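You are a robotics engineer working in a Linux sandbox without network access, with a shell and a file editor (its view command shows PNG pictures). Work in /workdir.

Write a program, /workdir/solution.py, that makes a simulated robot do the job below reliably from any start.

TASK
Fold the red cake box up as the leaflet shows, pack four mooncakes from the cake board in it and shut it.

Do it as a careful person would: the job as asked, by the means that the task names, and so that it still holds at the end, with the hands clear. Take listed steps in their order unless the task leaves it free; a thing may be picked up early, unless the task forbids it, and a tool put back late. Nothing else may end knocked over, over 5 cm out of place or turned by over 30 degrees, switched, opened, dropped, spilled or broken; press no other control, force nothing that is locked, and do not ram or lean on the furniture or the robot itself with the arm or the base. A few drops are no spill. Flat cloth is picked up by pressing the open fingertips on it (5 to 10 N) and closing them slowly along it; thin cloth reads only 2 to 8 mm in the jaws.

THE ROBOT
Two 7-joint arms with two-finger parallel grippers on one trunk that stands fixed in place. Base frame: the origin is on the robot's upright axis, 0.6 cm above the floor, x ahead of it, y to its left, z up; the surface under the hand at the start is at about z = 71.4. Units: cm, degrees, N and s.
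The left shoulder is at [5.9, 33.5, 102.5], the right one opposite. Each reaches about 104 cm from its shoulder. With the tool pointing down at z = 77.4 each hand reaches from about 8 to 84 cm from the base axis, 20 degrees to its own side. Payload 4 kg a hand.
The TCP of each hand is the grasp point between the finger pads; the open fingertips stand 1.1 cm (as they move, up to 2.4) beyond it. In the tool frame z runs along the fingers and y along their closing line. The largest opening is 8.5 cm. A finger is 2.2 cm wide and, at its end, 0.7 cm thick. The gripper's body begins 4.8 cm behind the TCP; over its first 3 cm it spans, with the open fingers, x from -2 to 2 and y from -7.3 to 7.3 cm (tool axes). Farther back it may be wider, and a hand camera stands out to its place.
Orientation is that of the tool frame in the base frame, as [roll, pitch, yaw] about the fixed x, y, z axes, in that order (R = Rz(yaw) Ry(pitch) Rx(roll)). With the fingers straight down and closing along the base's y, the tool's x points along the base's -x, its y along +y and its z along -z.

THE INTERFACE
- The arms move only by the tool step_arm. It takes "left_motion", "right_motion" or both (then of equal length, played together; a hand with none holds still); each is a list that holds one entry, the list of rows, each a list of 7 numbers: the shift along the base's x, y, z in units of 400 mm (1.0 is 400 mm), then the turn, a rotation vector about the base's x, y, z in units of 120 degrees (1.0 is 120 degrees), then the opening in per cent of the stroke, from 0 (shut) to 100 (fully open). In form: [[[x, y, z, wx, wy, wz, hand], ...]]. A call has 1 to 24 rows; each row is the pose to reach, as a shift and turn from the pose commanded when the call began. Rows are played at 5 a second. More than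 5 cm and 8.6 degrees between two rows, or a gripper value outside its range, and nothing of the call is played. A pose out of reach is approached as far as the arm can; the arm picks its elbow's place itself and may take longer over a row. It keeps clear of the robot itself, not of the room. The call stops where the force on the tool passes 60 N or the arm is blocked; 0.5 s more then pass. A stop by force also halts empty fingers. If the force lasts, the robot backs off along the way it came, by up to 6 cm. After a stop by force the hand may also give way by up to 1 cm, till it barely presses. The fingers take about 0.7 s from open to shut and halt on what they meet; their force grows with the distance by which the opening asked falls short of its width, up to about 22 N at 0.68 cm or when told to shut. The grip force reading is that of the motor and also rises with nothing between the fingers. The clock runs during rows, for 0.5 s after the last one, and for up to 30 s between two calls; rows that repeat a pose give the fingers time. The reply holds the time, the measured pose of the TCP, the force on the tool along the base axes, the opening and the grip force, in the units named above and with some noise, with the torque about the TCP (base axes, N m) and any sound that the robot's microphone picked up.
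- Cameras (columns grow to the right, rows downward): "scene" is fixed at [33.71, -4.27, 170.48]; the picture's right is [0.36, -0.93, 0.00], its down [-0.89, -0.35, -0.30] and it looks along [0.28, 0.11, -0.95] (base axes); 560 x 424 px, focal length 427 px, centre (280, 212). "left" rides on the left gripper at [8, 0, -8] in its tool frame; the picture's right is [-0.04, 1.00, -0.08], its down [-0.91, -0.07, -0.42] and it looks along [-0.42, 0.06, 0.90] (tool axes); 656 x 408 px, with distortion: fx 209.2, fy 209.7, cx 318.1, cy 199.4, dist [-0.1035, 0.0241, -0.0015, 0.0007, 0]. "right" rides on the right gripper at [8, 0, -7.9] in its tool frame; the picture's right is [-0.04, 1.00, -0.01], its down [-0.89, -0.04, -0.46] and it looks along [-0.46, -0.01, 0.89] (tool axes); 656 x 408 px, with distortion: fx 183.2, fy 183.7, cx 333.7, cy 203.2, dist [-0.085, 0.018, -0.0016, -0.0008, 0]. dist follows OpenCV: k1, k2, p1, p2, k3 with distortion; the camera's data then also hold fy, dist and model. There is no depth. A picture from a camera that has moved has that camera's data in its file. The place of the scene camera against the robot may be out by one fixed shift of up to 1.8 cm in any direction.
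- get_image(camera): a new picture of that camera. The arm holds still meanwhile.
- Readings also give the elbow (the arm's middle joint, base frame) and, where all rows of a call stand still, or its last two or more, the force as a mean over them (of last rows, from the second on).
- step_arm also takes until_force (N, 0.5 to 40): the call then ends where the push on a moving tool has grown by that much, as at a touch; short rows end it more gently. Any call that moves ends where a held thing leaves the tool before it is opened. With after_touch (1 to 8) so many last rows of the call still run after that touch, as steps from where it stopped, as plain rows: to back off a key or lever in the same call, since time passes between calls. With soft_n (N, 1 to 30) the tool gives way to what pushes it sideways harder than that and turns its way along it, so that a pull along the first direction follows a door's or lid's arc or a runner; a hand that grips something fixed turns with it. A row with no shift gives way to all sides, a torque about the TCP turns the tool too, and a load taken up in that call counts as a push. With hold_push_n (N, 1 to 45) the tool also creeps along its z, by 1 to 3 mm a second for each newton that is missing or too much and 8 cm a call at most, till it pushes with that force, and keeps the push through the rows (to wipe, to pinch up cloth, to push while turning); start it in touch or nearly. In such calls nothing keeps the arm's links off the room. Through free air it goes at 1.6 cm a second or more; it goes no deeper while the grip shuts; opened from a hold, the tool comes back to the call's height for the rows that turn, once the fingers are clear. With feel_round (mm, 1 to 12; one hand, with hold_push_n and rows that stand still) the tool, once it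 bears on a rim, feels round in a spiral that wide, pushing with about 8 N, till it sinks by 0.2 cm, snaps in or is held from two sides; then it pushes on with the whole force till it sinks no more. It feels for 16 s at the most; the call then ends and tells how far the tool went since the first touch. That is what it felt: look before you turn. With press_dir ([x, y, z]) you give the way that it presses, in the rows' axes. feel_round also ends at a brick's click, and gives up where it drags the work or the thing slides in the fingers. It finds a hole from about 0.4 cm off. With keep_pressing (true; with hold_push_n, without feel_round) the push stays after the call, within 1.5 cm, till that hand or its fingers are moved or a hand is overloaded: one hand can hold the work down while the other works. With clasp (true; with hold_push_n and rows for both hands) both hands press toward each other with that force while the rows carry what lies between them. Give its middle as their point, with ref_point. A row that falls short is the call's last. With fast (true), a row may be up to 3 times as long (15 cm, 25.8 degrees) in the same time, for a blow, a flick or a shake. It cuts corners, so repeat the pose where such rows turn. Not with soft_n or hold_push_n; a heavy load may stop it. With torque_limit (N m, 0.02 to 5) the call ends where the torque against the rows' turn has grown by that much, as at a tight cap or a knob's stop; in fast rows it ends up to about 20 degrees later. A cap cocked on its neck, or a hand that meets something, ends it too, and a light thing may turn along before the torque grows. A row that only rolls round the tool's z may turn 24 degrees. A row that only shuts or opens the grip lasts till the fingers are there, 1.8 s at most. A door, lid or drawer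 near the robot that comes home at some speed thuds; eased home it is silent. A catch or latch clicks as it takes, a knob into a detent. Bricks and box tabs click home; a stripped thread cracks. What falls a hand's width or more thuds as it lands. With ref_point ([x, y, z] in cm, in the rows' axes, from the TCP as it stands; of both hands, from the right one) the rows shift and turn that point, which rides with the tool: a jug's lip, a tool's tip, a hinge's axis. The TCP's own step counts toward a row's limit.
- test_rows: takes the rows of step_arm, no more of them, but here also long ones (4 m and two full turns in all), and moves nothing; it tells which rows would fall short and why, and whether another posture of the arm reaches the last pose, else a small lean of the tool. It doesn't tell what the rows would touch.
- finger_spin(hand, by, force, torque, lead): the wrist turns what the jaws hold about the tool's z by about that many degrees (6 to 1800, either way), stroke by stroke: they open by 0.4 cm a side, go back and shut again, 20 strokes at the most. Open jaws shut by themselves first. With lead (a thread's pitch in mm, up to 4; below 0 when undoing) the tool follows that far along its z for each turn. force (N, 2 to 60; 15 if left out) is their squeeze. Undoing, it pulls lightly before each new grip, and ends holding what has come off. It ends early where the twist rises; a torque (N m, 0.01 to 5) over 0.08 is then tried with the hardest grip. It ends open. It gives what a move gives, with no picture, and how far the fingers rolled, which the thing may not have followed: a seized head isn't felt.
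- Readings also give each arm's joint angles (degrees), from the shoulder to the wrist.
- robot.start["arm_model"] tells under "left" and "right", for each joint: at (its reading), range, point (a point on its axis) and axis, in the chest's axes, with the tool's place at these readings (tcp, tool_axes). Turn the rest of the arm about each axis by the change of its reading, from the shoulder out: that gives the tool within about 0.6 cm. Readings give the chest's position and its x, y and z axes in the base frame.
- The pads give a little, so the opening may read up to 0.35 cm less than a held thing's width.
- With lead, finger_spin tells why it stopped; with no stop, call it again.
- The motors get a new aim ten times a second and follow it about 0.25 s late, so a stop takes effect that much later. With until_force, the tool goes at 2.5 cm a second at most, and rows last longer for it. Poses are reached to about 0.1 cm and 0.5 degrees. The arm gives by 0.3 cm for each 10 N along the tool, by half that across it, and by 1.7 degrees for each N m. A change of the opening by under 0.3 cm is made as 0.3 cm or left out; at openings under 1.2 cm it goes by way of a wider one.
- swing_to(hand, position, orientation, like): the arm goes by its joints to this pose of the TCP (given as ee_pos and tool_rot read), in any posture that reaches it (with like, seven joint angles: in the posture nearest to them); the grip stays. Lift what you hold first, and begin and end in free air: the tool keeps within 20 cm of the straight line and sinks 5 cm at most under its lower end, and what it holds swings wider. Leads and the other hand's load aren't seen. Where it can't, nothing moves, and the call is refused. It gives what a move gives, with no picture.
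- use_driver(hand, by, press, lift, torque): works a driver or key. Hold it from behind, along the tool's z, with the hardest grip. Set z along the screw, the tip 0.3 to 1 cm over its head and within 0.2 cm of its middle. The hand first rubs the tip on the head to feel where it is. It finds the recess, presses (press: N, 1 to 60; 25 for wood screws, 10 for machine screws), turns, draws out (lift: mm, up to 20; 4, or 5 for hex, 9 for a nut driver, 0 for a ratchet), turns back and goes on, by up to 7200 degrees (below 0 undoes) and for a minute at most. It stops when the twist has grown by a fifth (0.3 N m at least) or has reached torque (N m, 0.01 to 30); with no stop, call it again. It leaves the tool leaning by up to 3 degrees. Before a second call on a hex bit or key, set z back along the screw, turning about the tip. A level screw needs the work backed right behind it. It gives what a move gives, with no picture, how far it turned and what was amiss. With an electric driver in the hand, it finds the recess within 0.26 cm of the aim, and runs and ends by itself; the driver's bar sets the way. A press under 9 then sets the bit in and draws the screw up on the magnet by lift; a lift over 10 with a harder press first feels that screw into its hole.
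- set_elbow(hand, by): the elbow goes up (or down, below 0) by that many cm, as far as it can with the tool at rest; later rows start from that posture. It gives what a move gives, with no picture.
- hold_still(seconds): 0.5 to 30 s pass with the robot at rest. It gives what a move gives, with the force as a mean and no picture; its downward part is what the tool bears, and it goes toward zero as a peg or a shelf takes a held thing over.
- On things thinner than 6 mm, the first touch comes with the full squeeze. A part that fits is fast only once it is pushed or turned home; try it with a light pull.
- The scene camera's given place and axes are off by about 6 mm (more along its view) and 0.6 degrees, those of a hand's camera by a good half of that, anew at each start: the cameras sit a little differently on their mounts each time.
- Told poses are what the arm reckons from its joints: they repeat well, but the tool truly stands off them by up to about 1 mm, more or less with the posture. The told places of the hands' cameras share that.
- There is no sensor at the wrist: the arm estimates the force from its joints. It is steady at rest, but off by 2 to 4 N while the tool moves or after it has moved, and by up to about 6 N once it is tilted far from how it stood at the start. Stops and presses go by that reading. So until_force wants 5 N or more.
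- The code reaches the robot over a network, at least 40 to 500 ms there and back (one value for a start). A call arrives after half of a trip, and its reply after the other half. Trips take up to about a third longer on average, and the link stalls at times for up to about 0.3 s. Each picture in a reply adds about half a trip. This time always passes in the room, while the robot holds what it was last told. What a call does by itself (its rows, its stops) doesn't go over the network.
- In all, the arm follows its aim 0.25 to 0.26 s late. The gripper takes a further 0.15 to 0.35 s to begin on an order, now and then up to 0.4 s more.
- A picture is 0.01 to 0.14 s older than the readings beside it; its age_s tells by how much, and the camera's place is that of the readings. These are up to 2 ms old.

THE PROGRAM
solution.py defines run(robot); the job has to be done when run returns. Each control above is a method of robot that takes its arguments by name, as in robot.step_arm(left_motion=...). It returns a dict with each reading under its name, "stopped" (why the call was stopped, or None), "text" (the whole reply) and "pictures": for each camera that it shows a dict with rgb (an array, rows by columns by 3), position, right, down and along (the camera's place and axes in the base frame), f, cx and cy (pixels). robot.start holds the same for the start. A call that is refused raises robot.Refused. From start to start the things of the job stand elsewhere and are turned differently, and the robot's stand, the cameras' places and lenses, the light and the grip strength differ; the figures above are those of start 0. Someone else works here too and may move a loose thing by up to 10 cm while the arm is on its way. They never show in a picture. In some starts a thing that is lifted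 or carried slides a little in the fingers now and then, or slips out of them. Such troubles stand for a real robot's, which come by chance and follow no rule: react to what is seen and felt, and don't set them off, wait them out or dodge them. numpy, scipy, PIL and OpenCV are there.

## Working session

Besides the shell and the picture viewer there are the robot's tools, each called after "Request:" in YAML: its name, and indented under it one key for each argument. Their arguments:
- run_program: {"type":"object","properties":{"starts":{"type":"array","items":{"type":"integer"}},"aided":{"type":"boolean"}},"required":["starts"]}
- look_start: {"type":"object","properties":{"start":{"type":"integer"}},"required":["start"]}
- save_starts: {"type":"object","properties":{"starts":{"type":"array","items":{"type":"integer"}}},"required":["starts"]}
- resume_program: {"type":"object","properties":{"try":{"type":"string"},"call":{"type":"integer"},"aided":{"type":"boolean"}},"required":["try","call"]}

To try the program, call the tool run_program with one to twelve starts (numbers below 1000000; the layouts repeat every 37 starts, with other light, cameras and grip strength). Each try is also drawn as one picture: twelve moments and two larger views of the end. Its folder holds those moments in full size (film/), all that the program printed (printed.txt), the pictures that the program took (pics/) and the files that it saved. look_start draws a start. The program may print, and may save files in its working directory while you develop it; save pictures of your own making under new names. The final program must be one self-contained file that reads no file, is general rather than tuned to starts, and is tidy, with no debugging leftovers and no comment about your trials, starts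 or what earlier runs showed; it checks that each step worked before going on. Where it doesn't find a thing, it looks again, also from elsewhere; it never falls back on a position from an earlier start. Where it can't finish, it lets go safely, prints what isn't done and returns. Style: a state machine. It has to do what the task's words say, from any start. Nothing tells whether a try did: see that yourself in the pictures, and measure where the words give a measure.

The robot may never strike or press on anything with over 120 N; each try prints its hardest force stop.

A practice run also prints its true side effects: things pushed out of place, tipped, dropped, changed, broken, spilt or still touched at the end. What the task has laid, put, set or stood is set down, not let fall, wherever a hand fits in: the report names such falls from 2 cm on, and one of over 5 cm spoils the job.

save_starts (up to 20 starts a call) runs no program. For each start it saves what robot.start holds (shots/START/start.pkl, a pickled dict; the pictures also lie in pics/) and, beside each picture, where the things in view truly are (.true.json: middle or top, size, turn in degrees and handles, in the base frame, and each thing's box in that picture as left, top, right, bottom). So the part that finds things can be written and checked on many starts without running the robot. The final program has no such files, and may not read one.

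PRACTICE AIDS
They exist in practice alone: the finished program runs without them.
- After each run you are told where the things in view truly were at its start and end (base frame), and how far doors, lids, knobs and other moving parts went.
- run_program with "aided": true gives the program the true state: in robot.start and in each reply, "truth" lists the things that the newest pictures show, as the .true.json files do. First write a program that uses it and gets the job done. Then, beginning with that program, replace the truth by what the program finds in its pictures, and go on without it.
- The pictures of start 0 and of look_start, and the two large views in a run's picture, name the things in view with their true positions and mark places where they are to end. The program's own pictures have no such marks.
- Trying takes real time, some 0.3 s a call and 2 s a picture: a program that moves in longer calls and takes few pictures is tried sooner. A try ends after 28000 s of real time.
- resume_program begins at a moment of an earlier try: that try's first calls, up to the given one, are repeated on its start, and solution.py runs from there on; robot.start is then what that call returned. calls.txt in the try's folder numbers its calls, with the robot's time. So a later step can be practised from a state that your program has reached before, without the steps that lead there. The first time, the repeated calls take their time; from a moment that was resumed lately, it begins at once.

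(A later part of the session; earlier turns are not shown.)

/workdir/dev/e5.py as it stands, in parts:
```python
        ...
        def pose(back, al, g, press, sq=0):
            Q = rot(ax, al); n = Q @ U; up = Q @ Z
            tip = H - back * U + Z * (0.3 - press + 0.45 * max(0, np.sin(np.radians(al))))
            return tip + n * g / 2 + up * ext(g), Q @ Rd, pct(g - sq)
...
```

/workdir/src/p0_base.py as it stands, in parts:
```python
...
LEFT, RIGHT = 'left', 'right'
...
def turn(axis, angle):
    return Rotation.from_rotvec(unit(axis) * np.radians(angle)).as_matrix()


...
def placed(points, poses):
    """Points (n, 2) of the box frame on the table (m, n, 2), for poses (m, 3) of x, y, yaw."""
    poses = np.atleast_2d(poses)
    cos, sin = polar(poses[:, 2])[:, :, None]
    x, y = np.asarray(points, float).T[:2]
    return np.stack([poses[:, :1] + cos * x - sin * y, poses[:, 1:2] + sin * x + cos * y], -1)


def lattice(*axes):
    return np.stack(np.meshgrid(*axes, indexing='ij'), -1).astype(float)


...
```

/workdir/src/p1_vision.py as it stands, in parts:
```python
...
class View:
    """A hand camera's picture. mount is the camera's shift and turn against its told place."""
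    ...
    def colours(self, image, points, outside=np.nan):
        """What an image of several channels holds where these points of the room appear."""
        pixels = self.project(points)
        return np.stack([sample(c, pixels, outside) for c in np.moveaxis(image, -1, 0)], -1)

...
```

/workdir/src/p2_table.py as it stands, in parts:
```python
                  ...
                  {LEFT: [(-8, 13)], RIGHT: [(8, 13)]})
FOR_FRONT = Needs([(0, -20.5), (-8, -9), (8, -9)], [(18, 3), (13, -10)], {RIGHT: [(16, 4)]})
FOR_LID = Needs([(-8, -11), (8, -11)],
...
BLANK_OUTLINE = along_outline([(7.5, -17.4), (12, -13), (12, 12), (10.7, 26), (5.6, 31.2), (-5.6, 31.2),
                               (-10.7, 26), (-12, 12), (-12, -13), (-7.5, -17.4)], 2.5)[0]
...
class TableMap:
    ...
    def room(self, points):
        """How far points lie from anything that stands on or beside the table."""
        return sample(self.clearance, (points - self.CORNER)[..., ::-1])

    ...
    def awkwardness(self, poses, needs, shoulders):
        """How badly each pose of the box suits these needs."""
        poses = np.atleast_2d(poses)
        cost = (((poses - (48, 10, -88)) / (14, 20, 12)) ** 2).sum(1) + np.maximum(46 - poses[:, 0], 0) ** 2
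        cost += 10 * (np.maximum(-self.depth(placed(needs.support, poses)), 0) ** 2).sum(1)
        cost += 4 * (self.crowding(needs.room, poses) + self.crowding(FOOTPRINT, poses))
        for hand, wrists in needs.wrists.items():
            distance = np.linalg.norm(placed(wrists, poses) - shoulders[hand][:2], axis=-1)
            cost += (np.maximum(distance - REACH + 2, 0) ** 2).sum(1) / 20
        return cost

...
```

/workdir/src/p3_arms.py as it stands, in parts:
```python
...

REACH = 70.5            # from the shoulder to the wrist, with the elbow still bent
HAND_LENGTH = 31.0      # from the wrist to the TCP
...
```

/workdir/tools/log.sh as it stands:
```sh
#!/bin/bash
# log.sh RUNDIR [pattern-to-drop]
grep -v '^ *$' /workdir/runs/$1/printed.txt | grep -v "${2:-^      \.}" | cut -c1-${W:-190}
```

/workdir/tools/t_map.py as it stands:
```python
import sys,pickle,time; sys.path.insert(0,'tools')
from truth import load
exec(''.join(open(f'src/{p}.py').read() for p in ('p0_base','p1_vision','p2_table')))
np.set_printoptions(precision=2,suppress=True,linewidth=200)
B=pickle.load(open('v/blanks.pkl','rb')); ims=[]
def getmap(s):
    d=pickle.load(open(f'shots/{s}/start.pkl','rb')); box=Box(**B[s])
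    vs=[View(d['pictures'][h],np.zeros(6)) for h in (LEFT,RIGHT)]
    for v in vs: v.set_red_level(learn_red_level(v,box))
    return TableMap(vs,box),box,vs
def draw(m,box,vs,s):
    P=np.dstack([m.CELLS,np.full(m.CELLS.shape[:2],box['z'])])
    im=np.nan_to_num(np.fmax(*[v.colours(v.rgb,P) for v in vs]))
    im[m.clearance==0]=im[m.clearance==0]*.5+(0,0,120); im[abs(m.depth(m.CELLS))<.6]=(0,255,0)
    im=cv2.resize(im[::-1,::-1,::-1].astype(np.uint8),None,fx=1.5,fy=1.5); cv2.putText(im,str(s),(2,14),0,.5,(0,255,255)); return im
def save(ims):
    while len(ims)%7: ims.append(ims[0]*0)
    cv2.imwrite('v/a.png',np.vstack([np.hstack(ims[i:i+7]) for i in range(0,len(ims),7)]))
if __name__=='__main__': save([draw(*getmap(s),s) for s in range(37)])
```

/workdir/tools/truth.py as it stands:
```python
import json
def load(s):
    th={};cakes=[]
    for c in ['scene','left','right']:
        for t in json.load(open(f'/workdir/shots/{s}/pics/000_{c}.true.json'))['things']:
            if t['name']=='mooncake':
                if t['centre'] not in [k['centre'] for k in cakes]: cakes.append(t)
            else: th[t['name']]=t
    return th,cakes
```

```bash
cd /workdir && W=200 tools/log.sh 050_start8 zzz | sed -n '/=== 10/,$p' | head -90
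```

```text
=== 10 make room for the front (after call 163)
      .[164] r tip [ 46.  -24.1  97.4] give [-0.01 -0.07 -0.03] gap 0.0 23.6 q [-20  22 -44  95  16  69 152] el [ 20 -39 142]
      .[165] l tip [48.7 37.2 88. ] give [0.04 0.03 0.01] gap 0.0 37.2 q [-43  39 -59 101  38  62 150] el [ 24  51 136]
 [166] look l [ 49.5  17.2 -89.3] err [ 0.16 -0.19] -0.7 ag [0.94]  
      .[167] l tip [49.4 24.9 72.5] give [ 0.01  0.07 -0.05] gap 3.49 0.0 q [-17  53 -43 106  52  43 123] el [ 37  43 128]
      .[168] l tip [49.4 24.9 72.6] give [ 0.01  0.08 -0.02] gap 0.27 40.8 q [-17  52 -43 106  52  44 123] el [ 38  43 128]
      .[169] l tip [57.1 32.7 72.7] give [-0.    0.13 -0.04] gap 0.27 41.5 q [-26  59 -47  92  51  53 148] el [ 38  49 125]
      .[170] l tip [57.1 32.7 72.6] give [0.05 0.11 0.03] gap 3.49 0.1 q [-26  59 -46  92  52  53 148] el [ 38  49 125]
      .[171] l tip [57.1 32.6 75. ] give [-0.01  0.02  0.  ] gap 3.49 0.1 q [-26  57 -48  92  50  55 149] el [ 37  49 126]
      .[172] l tip [57.  32.6 83. ] give [-0.04  0.02 -0.02] gap 3.49 0.1 q [-28  50 -53  88  43  64 154] el [ 34  49 130]
      .[173] l tip [55.1 45.  87.9] give [ 0.05 -0.03 -0.1 ] gap 0.0 37.0 q [-44  46 -55  86  39  69 163] el [ 27  54 132]
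      .[174] r tip [55.   4.9 87.9] give [ 0.01 -0.06 -0.12] gap 0.0 24.0 q [ 24  54 -35  56  28  78 127] el [ 37 -20 128]
 [176] look lr [ 56.1  24.9 -98.4] err [ 0.15 -0.04] -0.4 ag [0.98 0.94]  
=== 11 fold the front wall up (after call 176)
      .[177] l tip [55.1 44.9 87.9] give [-0.02  0.03 -0.09] gap 0.0 36.6 q [-44  46 -56  86  40  69 162] el [ 27  54 132]
      .[178] r tip [58.5 24.4 82.9] give [-0.   -0.1  -0.04] gap 0.0 24.2 q [ 32  65 -24  42   4  58  39] el [ 38 -13 121]
 [179] look l [ 56.   24.9 -98.5] err [ 0.17 -0.13] -0.5 ag [0.97]  
      .[180] r tip [58.5 24.5 71.9] give [ 0.01 -0.03 -0.05] gap 0.0 23.9 q [ 32  73 -24  46   4  47  42] el [ 40 -12 115]
      .[181] r tip [58.5 24.5 71.6] give [0.04 0.01 2.11] gap 0.0 36.1 q [ 32  73 -24  46   4  46  42] el [ 40 -12 115]
 [182] look l [ 56.   24.9 -98.5] err [ 0.15 -0.15] -0.5 ag [0.98]  
      .[183] l tip [39.3 42.6 80.9] give [ 0.15  0.01 -0.05] gap 0.0 36.9 q [-56  38 -57 121  47  46 157] el [ 20  55 136]
      .[184] l tip [37.2 27.7 71.9] give [ 0.03 -0.01 -0.06] gap 0.0 37.1 q [-17  44 -37 130  66  28 114] el [ 34  42 133]
      .[185] l tip [37.3 27.7 71. ] give [ 0.08 -0.01  0.22] gap 0.0 37.1 q [-16  45 -35 130  69  26 111] el [ 34  42 132]
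      .[186] l tip [37.9 27.7 70.9] give [-0.13  0.04  0.09] gap 0.0 36.5 q [-16  46 -36 129  68  27 113] el [ 34  42 132]
      .[187] l tip [38.1 27.7 71. ] give [-1.51  0.28  0.13] gap 0.0 36.0 q [-18  47 -38 127  63  31 117] el [ 35  43 131]
      .[187] r tip [58.6 24.7 71.6] give [ 0.98 -0.04  2.12] gap 0.0 36.1 q [ 32  72 -24  48   5  43  42] el [ 40 -12 115]
      .[188] l tip [40.5 27.3 73.9] give [-0.2   0.07 -0.07] gap 0.0 35.3 q [-21  45 -43 123  57  36 124] el [ 33  44 133]
      .[189] l tip [37.1 27.8 74.4] give [0.07 0.01 0.01] gap 0.0 37.1 q [-21  41 -42 130  60  31 119] el [ 31  43 134]
      .[189] r tip [58.9 24.7 71.6] give [0.37 0.11 2.13] gap 0.0 36.1 q [ 32  73 -24  46   4  45  42] el [ 40 -12 115]
      .[190] l tip [36.8 27.8 71.2] give [-0.02  0.03 -0.07] gap 0.0 37.1 q [-16  45 -35 131  69  26 110] el [ 34  42 133]
      .[192] l tip [45.3 26.6 76.2] give [-0.01  0.08  0.04] gap 0.0 35.9 q [-15  37 -34 136 113  22  68] el [ 30  40 136]
      .[194] l tip [39.  27.5 71.4] give [0.06 0.04 0.03] gap 0.0 37.1 q [-12  42 -29 138 111  21  69] el [ 33  39 134]
   [195] !! left hand out of reach, approached as far as the arm can: row 10 (row 10: joint 4 at its end (1 is at the shoulder); short by 0.3 cm and 3.0 degrees)
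      .[195] l tip [43.9 26.8 71.9] give [0. 0. 0.] gap 0.0 36.2 q [-31  68 -63 145 128  66  63] el [ 39  54 119]
Setback at "fold the front wall up": a pose is out of reach
   [196] !! left hand out of reach, approached as far as the arm can: row 3 (row 3: joint 4 at its end (1 is at the shoulder); short by 1.1 cm and 0.0 degrees)
      .[196] l tip [43.7 26.8 73.4] give [0. 0. 0.] gap 0.0 35.6 q [-36  87 -86 145 118  90  78] el [ 39  59 105]
The left hand could not draw back all the way: a pose is out of reach
      .[197] r tip [58.6 20.7 84.2] give [-0.03 -0.07  0.01] gap 0.0 24.1 q [ 28  60 -26  52   3  53  41] el [ 38 -17 124]
=== 11 fold the front wall up (after call 197)
      .[198] l tip [55. 45. 88.] give [0.06 0.04 0.01] gap 0.0 36.5 q [-49  73 -99  84  73 100 142] el [ 31  64 115]
      .[199] r tip [58.4 24.5 83. ] give [-0.08 -0.05 -0.01] gap 0.0 23.5 q [ 32  65 -24  43   4  57  39] el [ 38 -13 121]
 [200] look l [ 56.   24.9 -98.5] err [14.86 -7.9 ] 26.6 ag [0.1  0.18] fr=0/20 in=0/46 TILT 22
Setback at "fold the front wall up": the box does not look as it should
      .[201] l tip [ 55.2  45.  101.5] give [ 0.13 -0.03 -0.01] gap 0.0 36.9 q [-47  57 -96  69  60 106 152] el [ 29  59 126]
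      .[202] r tip [58.4 20.6 95.6] give [ 0.05 -0.1  -0.07] gap 0.0 23.7 q [ 30  55 -25  40   3  70  39] el [ 36 -16 127]
=== 11 fold the front wall up (after call 202)
      .[203] l tip [55.1 45.  88. ] give [ 0.09  0.02 -0.03] gap 0.0 37.0 q [-50  67 -90  85  67  93 145] el [ 30  63 120]
      .[204] r tip [58.5 24.6 83. ] give [0.   0.01 0.01] gap 0.0 24.3 q [ 32  65 -24  43   4  57  40] el [ 38 -13 121]
 [205] look l [  64.7   38.9 -125. ] err [0.19 0.15] -0.5 ag [0.05 0.65] fr=0/13 in=0/43 
      .[206] l tip [63.8 58.9 88. ] give [ 0.09 -0.05  0.06] gap 0.0 37.1 q [-46  72 -86  51  74  99 174] el [ 33  62 116]
      .[207] r tip [66.7 37.3 82.9] give [-0.01 -0.13 -0.04] gap 0.0 24.3 q [ 34  75 -30  36   3  29  51] el [ 40 -11 113]
 [208] look l [  64.6   39.  -125. ] err [0.16 0.01] -0.5 ag [0.76 0.76] fr=0/13 in=0/43 
      .[209] r tip [66.7 37.6 72.9] give [0.11 0.06 0.92] gap 0.0 23.1 q [ 33  85 -35  35   3  20  58] el [ 41 -10 106]
      .[210] r tip [66.8 37.7 72.9] give [0.17 0.16 0.96] gap 0.0 24.5 q [ 33  86 -35  35   3  20  59] el [ 41 -10 106]
Setback at "fold the front wall up": something is in the way of the right hand
      .[211] r tip [64.  30.9 81.2] give [-0.31 -0.31 -1.92] gap 0.0 24.2 q [ 24  69 -36  62   3  11  57] el [ 42 -18 118]
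   [212] !! left hand out of reach, approached as far as the arm can: row 6 (row 6: joint 7 at its end (1 is at the shoulder); short by 0.6 cm and 0.0 degrees)
      .[212] l tip [63.8 58.9 93. ] give [0. 0. 0.] gap 0.0 36.4 q [ -42   75 -106   45   90  112  176] el [ 35  61 114]
The left hand could not draw back all the way: a pose is out of reach
=== 11 fold the front wall up (after call 212)
      .[213] l tip [63.5 59.  87.9] give [-0.03  0.01 -0.04] gap 0.0 37.0 q [-46  76 -98  52  84 105 172] el [ 34  63 113]
      .[214] r tip [66.4 37.2 81.2] give [-0.26 -0.36 -1.75] gap 0.0 24.1 q [ 52  71   9  39 -14  26  15] el [ 31  -2 116]
      .[215] r tip [66.7 37.6 82.8] give [ 0.04  0.02 -0.17] gap 0.0 24.0 q [ 52  71  10  37 -14  29  13] el [ 31  -2 116]
 [216] look l [  64.5   38.9 -124.7] err [ 0.19 -0.02] -0.7 ag [0.65 0.65] fr=0/13 in=0/43 RS=87/69 
      .[217] r tip [66.6 37.5 72. ] give [0.03 0.04 0.  ] gap 0.0 24.5 q [ 52  80   8  36 -14  20  14] el [ 32  -1 110]
      .[218] r tip [66.8 37.8 72. ] give [0.18 0.26 2.44] gap 0.0 36.1 q [ 51  80   7  38 -14  16  15] el [ 32  -1 110]
 [219] look l [  64.6   38.9 -124.7] err [0.16 0.03] -0.5 ag [0.72 0.72] fr=0/13 in=0/43 RS=86/69 
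   [220] !! left hand out of reach, approached as far as the arm can: row 1 (row 1: joint 7 at its end (1 is at the shoulder); short by 0.5 cm and 3.0 degrees)
      .[220] l tip [62.6 59.6 86.9] give [0. 0. 0.] gap 0.0 36.9 q [ -46   82 -108   54   94  110  175] el [ 34  64 109]
Setback at "fold the front wall up": a pose is out of reach
   [221] !! left hand out of reach, approached as far as the arm can: row 2 (row 2: joint 7 at its end (1 is at the shoulder); short by 1.1 cm and 0.0 degrees)
      .[221] l tip [62.5 59.6 87.5] give [0. 0. 0.] gap 0.0 37.2 q [ -47   80 -105   54   90  108  175] el [ 33  64 110]
The left hand could not draw back all the way: a pose is out of reach
      .[222] r tip [62.4 32.9 82.4] give [-0.04  0.04 -0.21] gap 0.0 23.7 q [ 51  60   4  64 -13  10  17] el [ 29  -5 123]
Not done: fold the front wall up; roll the inner wall in; make room for the lid
=== end after call 222
```

```bash
cd /workdir && ls v | head -50; cat tools/t_plan.py; ls shots | wc -l; ls shots/8 shots/8/pics
```

```text
a.png
b.png
blanks.pkl
exec(open('tools/t_map.py').read().split("if __name__")[0]); exec(open('src/p3_arms.py').read())
sh={LEFT:vec(5.8,33.5,102.5),RIGHT:vec(5.8,-33.5,102.5)}; ims=[]
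for s in range(37):
    m,box,vs=getmap(s); im=draw(m,box,vs,s); t=time.time()
    def dr(p,c): cv2.polylines(im,[((np.array([119,144])-(placed(BLANK_OUTLINE,p)[0]-m.CORNER))[:,::-1]*1.5).astype(np.int32)],True,c,1)
    N=[FOR_WALLS,FOR_FRONT,FOR_LID]; cur=box.pose; txt=''
    for i in range(3):
        p=m.best_pose(N[i:],sh); c=m.awkwardness([cur,p],N[i],sh)
        if c[0]>c[1]+2:
            r=m.route(cur,p)
            if i==0:
                for q in r[::4]: dr(q,(90,90,90))
            dr(p,[(255,255,255),(0,255,255),(0,255,0)][i]); txt+=f' {i}:{p.astype(int)} {c[1]:.0f} n{len(r)} room {m.room(placed(BLANK_OUTLINE,r)).min():.1f}'; cur=p
    print(s,txt,'%.1fs'%(time.time()-t)); ims.append(im)
save(ims)
37
shots/8:
pics
start.pkl

shots/8/pics:
000_left.json
000_left.png
000_left.true.json
000_right.json
000_right.png
000_right.true.json
000_scene.json
000_scene.png
000_scene.true.json
```

```bash
cd /workdir && python3 tools/t_plan.py 2>&1 | cut -c1-150; ls pics start0/pics; ls runs/003_start0/pics runs/004_start33/pics | head -30; python3 -c "
import json
for t in json.load(open('shots/0/pics/000_scene.true.json'))['things']:
    if 'box ' not in t['name']: print(t)
"
```

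```text
0  0:[ 52  20 -92] 2 n8 room 2.7 2:[ 46  27 -98] 2 n3 room 4.6 0.5s
1  0:[ 47  19 -89] 0 n4 room 6.9 1:[ 53  22 -98] 1 n3 room 5.4 2:[ 47  20 -92] 1 n3 room 7.4 0.5s
2  2:[ 46  23 -92] 1 n2 room 4.9 0.4s
3  0:[ 49  16 -92] 0 n3 room 2.8 0.4s
4  0:[ 47  10 -89] 0 n9 room 3.3 1:[ 50  13 -77] 1 n2 room 2.5 2:[ 47  10 -89] 0 n2 room 2.9 0.5s
5  0:[ 52  19 -92] 2 n20 room 2.5 1:[  61   24 -104] 3 n4 room 2.7 2:[ 54  27 -98] 7 n3 room 5.1 0.5s
Traceback (most recent call last):
  File "/workdir/tools/t_plan.py", line 4, in <module>
    m,box,vs=getmap(s); im=draw(m,box,vs,s); t=time.time()
             ~~~~~~^^^
  File "<string>", line 10, in getmap
  File "<string>", line 390, in __init__
  File "<string>", line 405, in front_edge
Setback: the table's front edge is not in sight
pics:

start0/pics:
000_left.json
000_left.png
000_right.json
000_right.png
000_scene.json
000_scene.png
runs/003_start0/pics:
000_left.json
000_left.png
000_right.json
000_right.png
000_scene.json
000_scene.png
002_left.json
002_left.png
004_left.json
004_left.png
007_left.json
007_left.png
009_left.json
009_left.png
013_right.json
013_right.png
015_right.json
015_right.png
017_right.json
017_right.png

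runs/004_start33/pics:
000_left.json
000_left.png
000_right.json
000_right.png
000_scene.json
000_scene.png
033_left.json
{'name': 'red cake box', 'centre': [52.4, 16.9, 71.5], 'size': [15.3, 16.3, 0.3], 'yaw': -54.0, 'tilt': 0, 'foot_top_z': [71.4, 71.7], 'box': [188, 196, 267, 277]}
{'name': 'mooncake', 'centre': [59.0, -17.3, 73.9], 'size': [5.2, 5.2, 2.6], 'yaw': -100.0, 'tilt': 0, 'foot_top_z': [72.5, 75.2], 'box': [365, 257, 383, 273]}
{'name': 'mooncake', 'centre': [55.5, -10.9, 73.9], 'size': [5.2, 5.2, 2.6], 'yaw': 81.0, 'tilt': 0, 'foot_top_z': [72.5, 75.2], 'box': [332, 253, 356, 277]}
{'name': 'mooncake', 'centre': [64.3, -9.5, 73.9], 'size': [5.2, 5.2, 2.6], 'yaw': 150.0, 'tilt': 0, 'foot_top_z': [72.5, 75.2], 'box': [340, 216, 363, 239]}
{'name': 'mooncake', 'centre': [59.3, -4.7, 73.9], 'size': [5.2, 5.2, 2.6], 'yaw': 117.0, 'tilt': 0, 'foot_top_z': [72.5, 75.2], 'box': [313, 228, 336, 252]}
{'name': 'cake board', 'centre': [60.3, -9.6, 72.0], 'size': [16.8, 16.8, 1.1], 'yaw': 130.0, 'tilt': 0, 'foot_top_z': [71.4, 72.5], 'box': [300, 203, 392, 291]}
```

```bash
cd /workdir && cat tools/t_map.py tools/cam.py tools/mont.py; ls runs/003_start0
```

```text
import sys,pickle,time; sys.path.insert(0,'tools')
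from truth import load
exec(''.join(open(f'src/{p}.py').read() for p in ('p0_base','p1_vision','p2_table')))
np.set_printoptions(precision=2,suppress=True,linewidth=200)
B=pickle.load(open('v/blanks.pkl','rb')); ims=[]
def getmap(s):
    d=pickle.load(open(f'shots/{s}/start.pkl','rb')); box=Box(**B[s])
    vs=[View(d['pictures'][h],np.zeros(6)) for h in (LEFT,RIGHT)]
    for v in vs: v.set_red_level(learn_red_level(v,box))
    return TableMap(vs,box),box,vs
def draw(m,box,vs,s):
    P=np.dstack([m.CELLS,np.full(m.CELLS.shape[:2],box['z'])])
    im=np.nan_to_num(np.fmax(*[v.colours(v.rgb,P) for v in vs]))
    im[m.clearance==0]=im[m.clearance==0]*.5+(0,0,120); im[abs(m.depth(m.CELLS))<.6]=(0,255,0)
    im=cv2.resize(im[::-1,::-1,::-1].astype(np.uint8),None,fx=1.5,fy=1.5); cv2.putText(im,str(s),(2,14),0,.5,(0,255,255)); return im
def save(ims):
    while len(ims)%7: ims.append(ims[0]*0)
    cv2.imwrite('v/a.png',np.vstack([np.hstack(ims[i:i+7]) for i in range(0,len(ims),7)]))
if __name__=='__main__': save([draw(*getmap(s),s) for s in range(37)])
import json,cv2,numpy as np
def loadpic(f):
    c=json.load(open(f.replace('.png','.json')))
    for k in ('position','right','down','along','dist'):
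        if k in c: c[k]=np.array(c[k],float)
    c['rgb']=cv2.imread(f)[:,:,::-1].copy()
    return c
def project(c,P):
    d=np.asarray(P,float)-c['position']
    z=d@c['along'];z=np.where(z<1e-3,np.nan,z)
    x=d@c['right']/z;y=d@c['down']/z
    if 'dist' in c:
        k1,k2,p1,p2,k3=c['dist'];r=x*x+y*y;k=1+r*(k1+r*(k2+r*k3))
        x,y=x*k+2*p1*x*y+p2*(r+2*x*x),y*k+p1*(r+2*y*y)+2*p2*x*y
    return np.stack([x*c['f']+c['cx'],y*c.get('fy',c['f'])+c['cy']],-1)
def ray(c,uv):
    uv=np.asarray(uv,float).reshape(-1,1,2)
    K=np.array([[c['f'],0,c['cx']],[0,c.get('fy',c['f']),c['cy']],[0,0,1]])
    n=cv2.undistortPointsIter(uv,K,c.get('dist',np.zeros(5)),None,None,(3,50,1e-9)).reshape(-1,2) if hasattr(cv2,'undistortPointsIter') else cv2.undistortPoints(uv,K,c.get('dist',np.zeros(5))).reshape(-1,2)
    return c['along']+n[:,:1]*c['right']+n[:,1:]*c['down']
def onplane(c,uv,z):
    d=ray(c,uv);return c['position']+d*((z-c['position'][2])/d[:,2:])
def ortho(c,o,ex,ey,xr,yr,res):
    xs=np.arange(xr[0],xr[1],1/res);ys=np.arange(yr[1],yr[0],-1/res)
    P=np.asarray(o,float)+xs[None,:,None]*np.asarray(ex,float)+ys[:,None,None]*np.asarray(ey,float)
    uv=np.nan_to_num(project(c,P),nan=-99).astype(np.float32)
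    return cv2.remap(c['rgb'],uv[...,0]-.5,uv[...,1]-.5,cv2.INTER_CUBIC)[:,:,::-1].copy()
def grid(im,xr,yr,res,step=1,lab=2):
    o=im.copy()
    for x in np.arange(np.ceil(xr[0]/step)*step,xr[1],step):
        u=int(round((x-xr[0])*res));cv2.line(o,(u,0),(u,im.shape[0]),(255,255,255),1)
    for y in np.arange(np.ceil(yr[0]/step)*step,yr[1],step):
        v=int(round((yr[1]-y)*res));cv2.line(o,(0,v),(im.shape[1],v),(255,255,255),1)
    im=cv2.addWeighted(im,.8,o,.2,0)
    for x in np.arange(np.ceil(xr[0]/lab)*lab,xr[1],lab): cv2.putText(im,'%d'%x,(int((x-xr[0])*res),12),0,.4,(255,0,0),1)
    for y in np.arange(np.ceil(yr[0]/lab)*lab,yr[1],lab): cv2.putText(im,'%d'%y,(0,int((yr[1]-y)*res)),0,.4,(255,0,0),1)
    return im
import sys,cv2,numpy as np
def mont(files,cols,out,scale=1.0,labels=None):
    ims=[cv2.imread(f) if isinstance(f,str) else f for f in files]
    ims=[cv2.resize(i,None,fx=scale,fy=scale,interpolation=cv2.INTER_AREA if scale<1 else cv2.INTER_CUBIC) for i in ims]
    h=max(i.shape[0] for i in ims);w=max(i.shape[1] for i in ims)
    rows=(len(ims)+cols-1)//cols
    M=np.zeros((rows*h,cols*w,3),np.uint8)
    for k,i in enumerate(ims):
        r,c=divmod(k,cols);M[r*h:r*h+i.shape[0],c*w:c*w+i.shape[1]]=i
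        l=labels[k] if labels else (files[k][-28:] if isinstance(files[k],str) else str(k))
        cv2.putText(M,l,(c*w+3,r*h+14),0,0.45,(0,255,255),1)
    cv2.imwrite(out,M)
if __name__=='__main__':
    mont(sys.argv[4:],int(sys.argv[2]),sys.argv[1],float(sys.argv[3]))
calls.txt
film
film.png
pics
printed.txt
solution.py
```

View /workdir/runs/003_start0/pics/007_left.png

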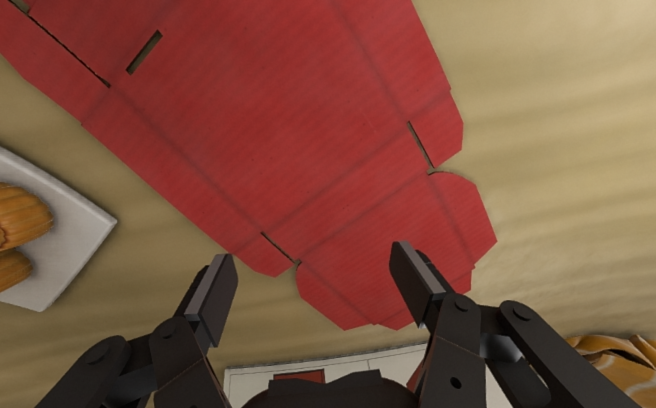

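```bash
cd /workdir && python3 - <<'E'
import json,glob
for f in sorted(glob.glob('runs/003_start0/pics/0*.json')):
    d=json.load(open(f)); print(f[-16:],d['position'],d['along'])
E
```

```text
cs/000_left.json [42.45, 20.24, 110.65] [0.4232, 0.0542, -0.9044]
s/000_right.json [43.36, -17.78, 110.02] [0.4601, -0.0071, -0.8879]
s/000_scene.json [33.71, -4.27, 170.48] [0.281, 0.1093, -0.9535]
cs/002_left.json [55.12, 11.96, 102.73] [0.8251, 0.0572, -0.5621]
cs/004_left.json [40.31, 10.96, 88.4] [0.423, 0.0535, -0.9046]
cs/007_left.json [52.48, 19.93, 88.47] [0.4197, 0.0518, -0.9062]
cs/009_left.json [66.13, 29.97, 88.36] [0.4192, 0.0517, -0.9064]
s/013_right.json [42.78, -18.1, 103.79] [0.4614, 0.4655, -0.7552]
s/015_right.json [42.78, -18.11, 103.79] [0.4616, 0.4652, -0.7553]
s/017_right.json [42.78, -18.11, 103.79] [0.4616, 0.4652, -0.7553]
```

View /workdir/runs/003_start0/pics/009_left.png

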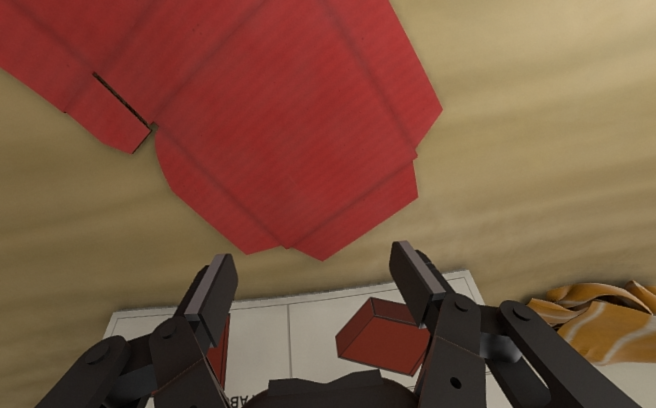

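```bash
cd /workdir && python3 - <<'E'
import cv2
im=cv2.imread('runs/003_start0/pics/002_left.png')[::-1,::-1]
cv2.imwrite('v/a.png',cv2.resize(im[130:330,220:460],None,fx=3.5,fy=3.5,interpolation=cv2.INTER_CUBIC))
E
```

```text
(no output)
```

View /workdir/v/a.png

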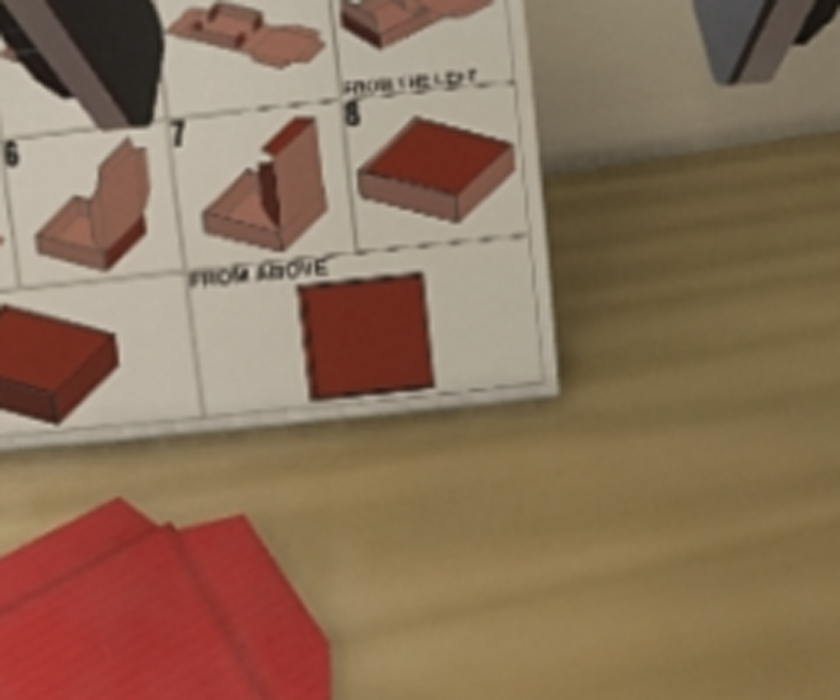

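```bash
cd /workdir && W=170 tools/log.sh 046_start33 zzz | grep -v '^  g ' | head -80
```

```text
=== stage 11 after call 0
[6] top r err [0.17 0.08 0.85] r 0.9 F [-2.5 -2.5 16.7] gap 0.0 76.3 p [39.56  6.9  77.96] q [ 48  40  -8 117 102  11  32] el [24.49, -13.21, 134.7]
[7] under l err [-0.08  0.04  0.04] r 0.2 F [-3.4 -0.7  2.5] gap 0.0 76.3
[8]  BOX [49.3, 5.8, 71.7] -88.0  BW=34 FW=90 IW=93 LBE=90 LLW=94 LS=91 LF=45 RS=92 WT=86
[9] up l err [-0.05  0.11  0.06] r 0.3 F [-0.9 -0.3  0.6] gap 6.05 0.0
[10]  BOX [49.3, 5.8, 71.7] -89.0  BW=91 LFE=90 L=9
[11] 125 l err [-0.04  0.06  0.04] r 0.3 F [0.4 0.1 2.4] gap 8.53 0.2
[12]  BOX [49.3, 5.8, 71.7] -89.0  L=33 RBE=91 RLW=93
[13] 152 l err [-0.05  0.08 -0.01] r 0.2 F [1.2 0.3 2.3] gap 8.53 0.1
[14]  BOX [49.3, 5.8, 71.7] -89.0  L=62
[14]  l err [-0.05  0.08 -0.01] r 0.2 F [1.2 0.3 2.3] gap 8.53 0.1 p [55.12 10.32 78.2 ] q [-24  80 -46  71 -12  64  77] el [43.4, 50.5, 110.5]
[16] left alone BOX [49.3, 5.8, 71.7] -88.0  FW=89
[18] above BOX [49.2, 5.8, 71.7] -88.0  
[19]  r err [-0.    0.01 -0.06] r 0.2 F [-1.7 -0.6  1.6] gap 0.0 75.5
[20] folded BOX [49.7, 5.8, 71.7] -89.0  L=64 LF=57
[21]  r err [-0.07 -0.01  0.06] r 0.2 F [-4.5  0.4  0. ] gap 0.0 76.0
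[22] folded BOX [49.7, 5.8, 71.7] -89.0  BW=89 LF=84
[23]  l err [0.18 0.14 0.01] r 0.3 F [ 3.2 -0.5  1.1] gap 8.57 0.7
[24] 24 BOX [49.8, 5.9, 71.7] -88.0  BW=88 L=70 LF=97
  call 25 stopped: stopped in row 4 (left hand): the held thing left the tool; the commanded pose is now the measured one
[25]  l err [0. 0. 0.] r 0.0 F [0.1 0.7 0.9] gap 8.42 1.8
[26] 18 BOX [49.7, 5.9, 71.7] -88.0  BW=85 LBE=89 L=78 LF=99 RBE=89
[27]  l err [0.1  0.06 0.04] r 0.2 F [1.9 1.1 3. ] gap 8.03 2.4
[28] 12 BOX [49.4, 5.8, 71.7] -89.0  BW=86 L=83 LF=105
[29] 174 l err [ 0.12 -0.06  0.51] r 0.4 F [ 1.4  0.3 10.2] gap 8.03 2.5
[30]  BOX [49.4, 5.7, 71.7] -88.0  L=84 LF=104
[32] horn off BOX [49.3, 5.7, 71.7] -88.0  L=88 LF=90
[33] (90, 180) l err [-0.1  -0.03  0.09] r 0.1 F [-0.8  0.6  2.4] gap 8.03 0.1
[34]  BOX [49.3, 5.7, 71.7] -87.0  BW=87 L=93 LF=87
[35] (92, 183) l err [-0.07  0.04  0.09] r 0.4 F [-1.6  0.6  3.9] gap 8.03 0.2
[36]  BOX [49.2, 5.7, 71.7] -87.0  L=95 LF=84
[37] rel l err [-0.13 -0.    0.01] r 0.3 F [-1.5 -0.4  1. ] gap 8.03 0.1
[38]  BOX [49.2, 5.7, 71.7] -87.0  
[39] rel l err [-0.14 -0.    0.04] r 0.3 F [-1.2 -1.   0.1] gap 8.03 0.1
[40]  BOX [49.2, 5.7, 71.7] -87.0  
[41] rel l err [-0.12 -0.02  0.04] r 0.3 F [0.2 0.8 3.2] gap 8.03 0.0
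[42]  BOX [49.2, 5.7, 71.7] -87.0  
[43] rel l err [-0.09  0.01  0.04] r 0.2 F [-2.2 -1.9  2.2] gap 8.03 0.1
[44]  BOX [49.2, 5.7, 71.7] -87.0  
[46] end BOX [49.2, 5.7, 71.7] -87.0  
=== end 46
```

```bash
cd /workdir && python3 - <<'E'
import re
s=open('tools/t_plan.py').read()
s=s.replace("    m,box,vs=getmap(s); im=","    try: m,box,vs=getmap(s)\n    except Setback: print(s,'noedge'); continue\n    im=").replace(" n{len(r)} room {m.room(placed(BLANK_OUTLINE,r)).min():.1f}"," r{m.room(placed(BLANK_OUTLINE,r)).min():.0f}").replace("print(s,txt,'%.1fs'%(time.time()-t))","print(s,box.pose.astype(int),txt)")
open('tools/t_plan.py','w').write(s)
p=open('src/p2_table.py').read()
p=p.replace("[(18, 3), (13, -10)], {RIGHT: [(16, 4)]})","[(18, 3), (13, -10)], {LEFT: [(0, -28)], RIGHT: [(16, 4)]})")
p=p.replace("""            cost += (np.maximum(distance - REACH + 2, 0) ** 2).sum(1) / 20
""","""            cost += (np.maximum(distance - REACH + 2, 0) ** 2 / 20 + np.maximum(NEAR - distance, 0) ** 2).sum(1)
""")
open('src/p2_table.py','w').write(p)
a=open('src/p3_arms.py').read()
a=a.replace("REACH = 70.5            # from the shoulder to the wrist, with the elbow still bent","NEAR, REACH = 26, 70.5  # how near to the shoulder and how far from it the wrist may come")
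open('src/p3_arms.py','w').write(a)
E
python3 tools/t_plan.py 2>&1 | cut -c1-120; python3 - <<'E'
import pickle,numpy as np
d=pickle.load(open('/workdir/shots/8/start.pkl','rb')); m=d['arm_model']['left']
P=np.array(m['point']); print(P, np.linalg.norm(P[3]-P[1]), np.linalg.norm(P[5]-P[3]), m['range'], m['at'])
E
```

```text
0 [ 52  17 -53]  0:[ 46  26 -92] 2 r4 1:[ 52  22 -77] 1 r3 2:[ 46  27 -98] 2 r4
1 [ 52  15 -69]  0:[ 47  19 -89] 0 r7 1:[ 56  14 -89] 0 r4 2:[ 47  20 -92] 1 r6
2 [ 50  18 -80]  2:[ 46  23 -92] 1 r5
3 [ 48   9 -78]  0:[ 50  14 -89] 0 r3
4 [ 42  15 -49]  0:[ 47  10 -89] 0 r3 1:[ 50  13 -77] 1 r3 2:[ 47  10 -89] 0 r3
5 [61 16  2]  0:[ 52  19 -92] 2 r2 1:[  61   24 -104] 3 r3 2:[ 54  27 -98] 7 r5
6 noedge
7 [48 19 -4]  0:[ 46  22 -89] 1 r3 1:[ 54  20 -83] 1 r3 2:[ 46  24 -92] 2 r4
8 [60 15 51]  0:[ 49  16 -86] 0 r3 1:[  57   17 -104] 2 r3 2:[ 50  18 -92] 1 r5
9 [  51   -4 -134]  0:[ 51   0 -92] 0 r2 1:[ 57  -1 -86] 1 r3 2:[ 51   0 -92] 0 r3
10 [  49   12 -119]  0:[ 49  17 -83] 1 r3 2:[ 46  15 -89] 0 r6
11 [ 53  16 -90]  0:[ 46  24 -86] 2 r5 1:[ 54  17 -89] 0 r3 2:[ 46  28 -98] 2 r5
12 [ 57   5 -14]  0:[ 50   8 -80] 0 r3
13 [ 48  13 -68]  0:[ 46  17 -89] 0 r6 1:[ 52  12 -86] 0 r2 2:[ 46  18 -92] 0 r4
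14 [48 17 38]  0:[ 46  24 -89] 1 r3 1:[ 52  17 -86] 0 r3 2:[ 45  24 -92] 2 r5
15 [ 53  18 -60]  0:[ 46  19 -86] 0 r3 1:[ 54  19 -86] 0 r4 2:[ 46  22 -92] 1 r6
16 noedge
17 [ 47  -1 -65]  0:[ 53   7 -86] 0 r5
18 [  54    5 -116]  0:[ 51   6 -83] 0 r3
19 [ 50  28 -40]  0:[ 45  26 -89] 3 r3 1:[ 46  21 -68] 3 r2 2:[ 45  29 -95] 4 r2
20 [ 56  16 -64]  0:[ 46  22 -89] 1 r2 1:[ 55  17 -86] 0 r3 2:[ 46  22 -89] 1 r6
21 [ 53   0 -68]  0:[ 51   6 -89] 0 r3 2:[ 42  -1 -62] 51 r1
22 [ 42  16 -63]  0:[ 46  15 -83] 0 r3
23 [ 50  20 -25]  0:[ 50  16 -83] 1 r5 2:[ 46  18 -89] 0 r7
24 noedge
25 [ 51   2 -93]  0:[ 54   2 -95] 1 r4
26 [ 47  15 -31]  0:[ 44  16 -83] 5 r2 1:[ 45  10 -62] 6 r2 2:[ 44  16 -83] 5 r2
27 noedge
28 [ 51   1 -86] 
29 [  47   10 -122]  0:[  45   19 -104] 3 r0 1:[ 48  13 -56] 8 r0 2:[  45   19 -104] 3 r-1
30 [ 48   4 -21]  0:[ 53  11 -89] 0 r2
31 [63 20 36]  0:[  51   26 -104] 4 r5 1:[ 58  22 -92] 1 r3 2:[  51   26 -104] 3 r3
32 noedge
33 [ 48   5 -88]  2:[ 48   9 -89] 0 r7
34 [ 54  18 -83]  0:[ 46  27 -95] 2 r7 1:[ 53  16 -89] 0 r3 2:[ 46  27 -95] 2 r5
35 [ 55  12 -87]  0:[ 48  24 -95] 2 r5 1:[ 57  18 -89] 1 r5 2:[ 48  25 -98] 2 r7
36 [ 61  17 -33]  0:[  54   22 -101] 4 r2 1:[ 58  23 -92] 1 r8 2:[  53   24 -104] 4 r8
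[[  6.    33.   -12.84]
 [  5.97  33.54   0.  ]
 [ 17.51  34.93  17.54]
 [ 28.79  35.17  35.31]
 [ 43.98  22.48  28.76]
 [ 51.84  16.27  25.31]
 [ 51.85  16.25   8.57]] 42.07380895521584 31.440618632590557 [[-175.0, 175.0], [-126.0, 126.0], [-175.0, 175.0], [2.0, 145.0], [-175.0, 175.0], [-117.0, 117.0], [-175.0, 175.0]] [-3.73, 33.49, -39.5, 83.27, 21.79, 70.97, 141.82]
```

```bash
cd /workdir && cat tools/truth.py; python3 - <<'E'
import sys,pickle,json,glob; sys.path.insert(0,'tools')
exec(''.join(open(f'src/{p}.py').read() for p in ('p0_base','p1_vision')))
ims=[]
for s in range(37):
    d=pickle.load(open(f'shots/{s}/start.pkl','rb'))
    T=[t for c in ('scene','right','left') for t in json.load(open(f'shots/{s}/pics/000_{c}.true.json'))['things']]
    b=[t for t in T if t['name']=='cake board'][0]; C=np.array(sorted({tuple(t['centre']) for t in T if t['name']=='mooncake'})); dia=[t['size'] for t in T if t['name']=='mooncake'][0]
    D=np.linalg.norm(C[:,None]-C,axis=2)+np.eye(len(C))*99
    L=abs((C-b['centre'])@turn(Z,b['yaw']))[:,:2].max(1)
    print(s,np.round(b['centre'][:2]).astype(int),len(C),dia[0],dia[2],'gap %.1f'%(D.min()-dia[0]),'edge %.1f'%(b['size'][0]/2-L.max()-dia[0]/2),'far %.0f'%np.sort(np.linalg.norm(C[:,:2]-(5.9,-33.5),axis=1))[3],end=' | ' if s%2==0 else '\n')
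    v=View(d['pictures']['right'],np.zeros(6)); P=lattice(np.arange(14,-14,-.2),np.arange(14,-14,-.2),[2])[:,:,0]+b['centre']
    im=np.nan_to_num(v.colours(v.rgb,P))[:,:,::-1].astype(np.uint8).copy(); cv2.putText(im,str(s),(2,14),0,.5,(0,255,0)); ims.append(im)
while len(ims)%8: ims.append(ims[0]*0)
cv2.imwrite('v/a.png',np.vstack([np.hstack(ims[i:i+8]) for i in range(0,len(ims),8)]))
E
```

```text
import json
def load(s):
    th={};cakes=[]
    for c in ['scene','left','right']:
        for t in json.load(open(f'/workdir/shots/{s}/pics/000_{c}.true.json'))['things']:
            if t['name']=='mooncake':
                if t['centre'] not in [k['centre'] for k in cakes]: cakes.append(t)
            else: th[t['name']]=t
    return th,cakes
0 [ 60 -10] 4 5.2 2.6 gap 1.7 edge -0.1 far 63 | Traceback (most recent call last):
  File "<stdin>", line 7, in <module>
IndexError: list index out of range
```

View /workdir/v/a.png

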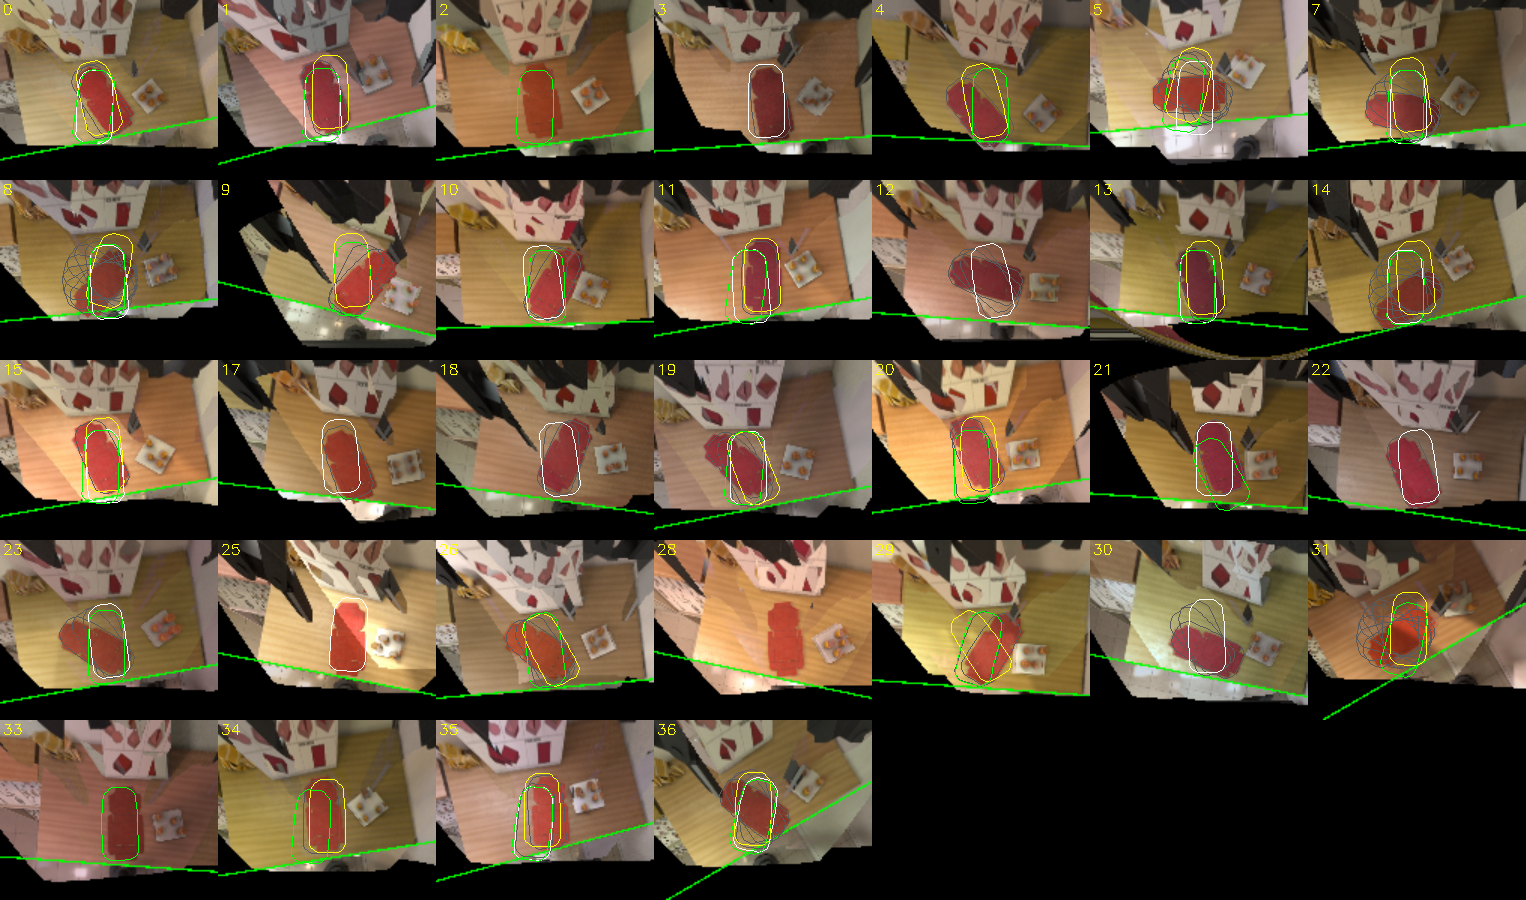

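```bash
cd /workdir && python3 - <<'E'
import sys,pickle,json,glob; sys.path.insert(0,'tools')
from truth import load
exec(''.join(open(f'src/{p}.py').read() for p in ('p0_base','p1_vision')))
ims=[]
for s in range(37):
    d=pickle.load(open(f'shots/{s}/start.pkl','rb')); th,ck=load(s)
    C=np.array([t['centre'] for t in ck]); dia=ck[0]['size']; b=th.get('cake board')
    D=np.linalg.norm(C[:,None]-C,axis=2)+np.eye(len(C))*99
    e=b['size'][0]/2-abs((C-b['centre'])@turn(Z,b['yaw']))[:,:2].max()-dia[0]/2 if b else np.nan
    print(s,len(C),dia[0],dia[2],'gap %.1f'%(D.min()-dia[0]),'e %.1f'%e,'far %.0f'%np.sort(np.linalg.norm(C[:,:2]-(5.9,-33.5),axis=1))[-1],end=' | ' if s%3!=2 else '\n')
    v=View(d['pictures']['right'],np.zeros(6)); P=lattice(np.arange(14,-14,-.2),np.arange(14,-14,-.2),[0])[:,:,0]+C.mean(0)
    im=np.nan_to_num(v.colours(v.rgb,P))[:,:,::-1].astype(np.uint8).copy(); cv2.putText(im,str(s),(2,14),0,.5,(0,255,0)); ims.append(im)
while len(ims)%8: ims.append(ims[0]*0)
cv2.imwrite('v/a.png',np.vstack([np.hstack(ims[i:i+8]) for i in range(0,len(ims),8)]))
E
```

```text
0 4 5.2 2.6 gap 1.7 e -0.1 far 63 | 1 4 5.2 2.5 gap 3.6 e nan far 78 | 2 4 5.4 2.7 gap 1.4 e 0.6 far 63
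3 4 4.9 2.4 gap 2.3 e 0.1 far 61 | 4 4 5.1 2.6 gap 2.7 e -0.4 far 49 | 5 4 4.8 2.5 gap 1.8 e nan far 81
6 4 4.9 2.4 gap 2.0 e 1.4 far 52 | 7 4 4.9 2.6 gap 1.8 e 0.7 far 62 | 8 4 5.3 2.4 gap 3.8 e -0.2 far 67
9 4 4.9 2.7 gap 3.5 e nan far 47 | 10 4 5.4 2.4 gap 2.2 e 0.2 far 54 | 11 4 5.0 2.4 gap 3.2 e nan far 69
12 4 5.2 2.6 gap 2.3 e -0.7 far 52 | 13 4 5.1 2.4 gap 2.8 e -0.2 far 61 | 14 4 4.8 2.6 gap 3.4 e nan far 72
15 4 4.8 2.6 gap 1.5 e 0.1 far 66 | 16 4 5.4 2.7 gap 2.1 e -0.2 far 49 | 17 4 5.0 2.8 gap 1.8 e nan far 52
18 4 4.9 2.6 gap 2.0 e 0.3 far 59 | 19 4 5.4 2.5 gap 3.1 e -0.0 far 61 | 20 4 5.2 2.8 gap 2.4 e nan far 63
21 4 4.8 2.6 gap 1.9 e 0.3 far 54 | 22 4 5.3 2.5 gap 3.5 e -0.2 far 57 | 23 4 5.3 2.5 gap 2.3 e 0.4 far 65
24 4 5.0 2.5 gap 3.9 e nan far 63 | 25 4 4.6 2.5 gap 1.9 e 0.1 far 53 | 26 4 5.0 2.4 gap 1.8 e 1.0 far 58
27 4 5.0 2.7 gap 4.1 e 0.5 far 56 | 28 4 5.4 2.5 gap 1.1 e nan far 55 | 29 4 4.9 2.6 gap 2.3 e nan far 49
30 4 4.6 2.4 gap 2.2 e nan far 53 | 31 4 4.8 2.8 gap 1.4 e nan far 85 | 32 4 5.1 2.8 gap 1.3 e 0.8 far 53
33 4 4.8 2.7 gap 2.8 e -0.3 far 56 | 34 4 4.7 2.7 gap 3.5 e 0.4 far 71 | 35 4 5.0 2.7 gap 1.7 e -0.4 far 75
36 4 4.7 2.4 gap 4.6 e 0.3 far 85 | 
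```

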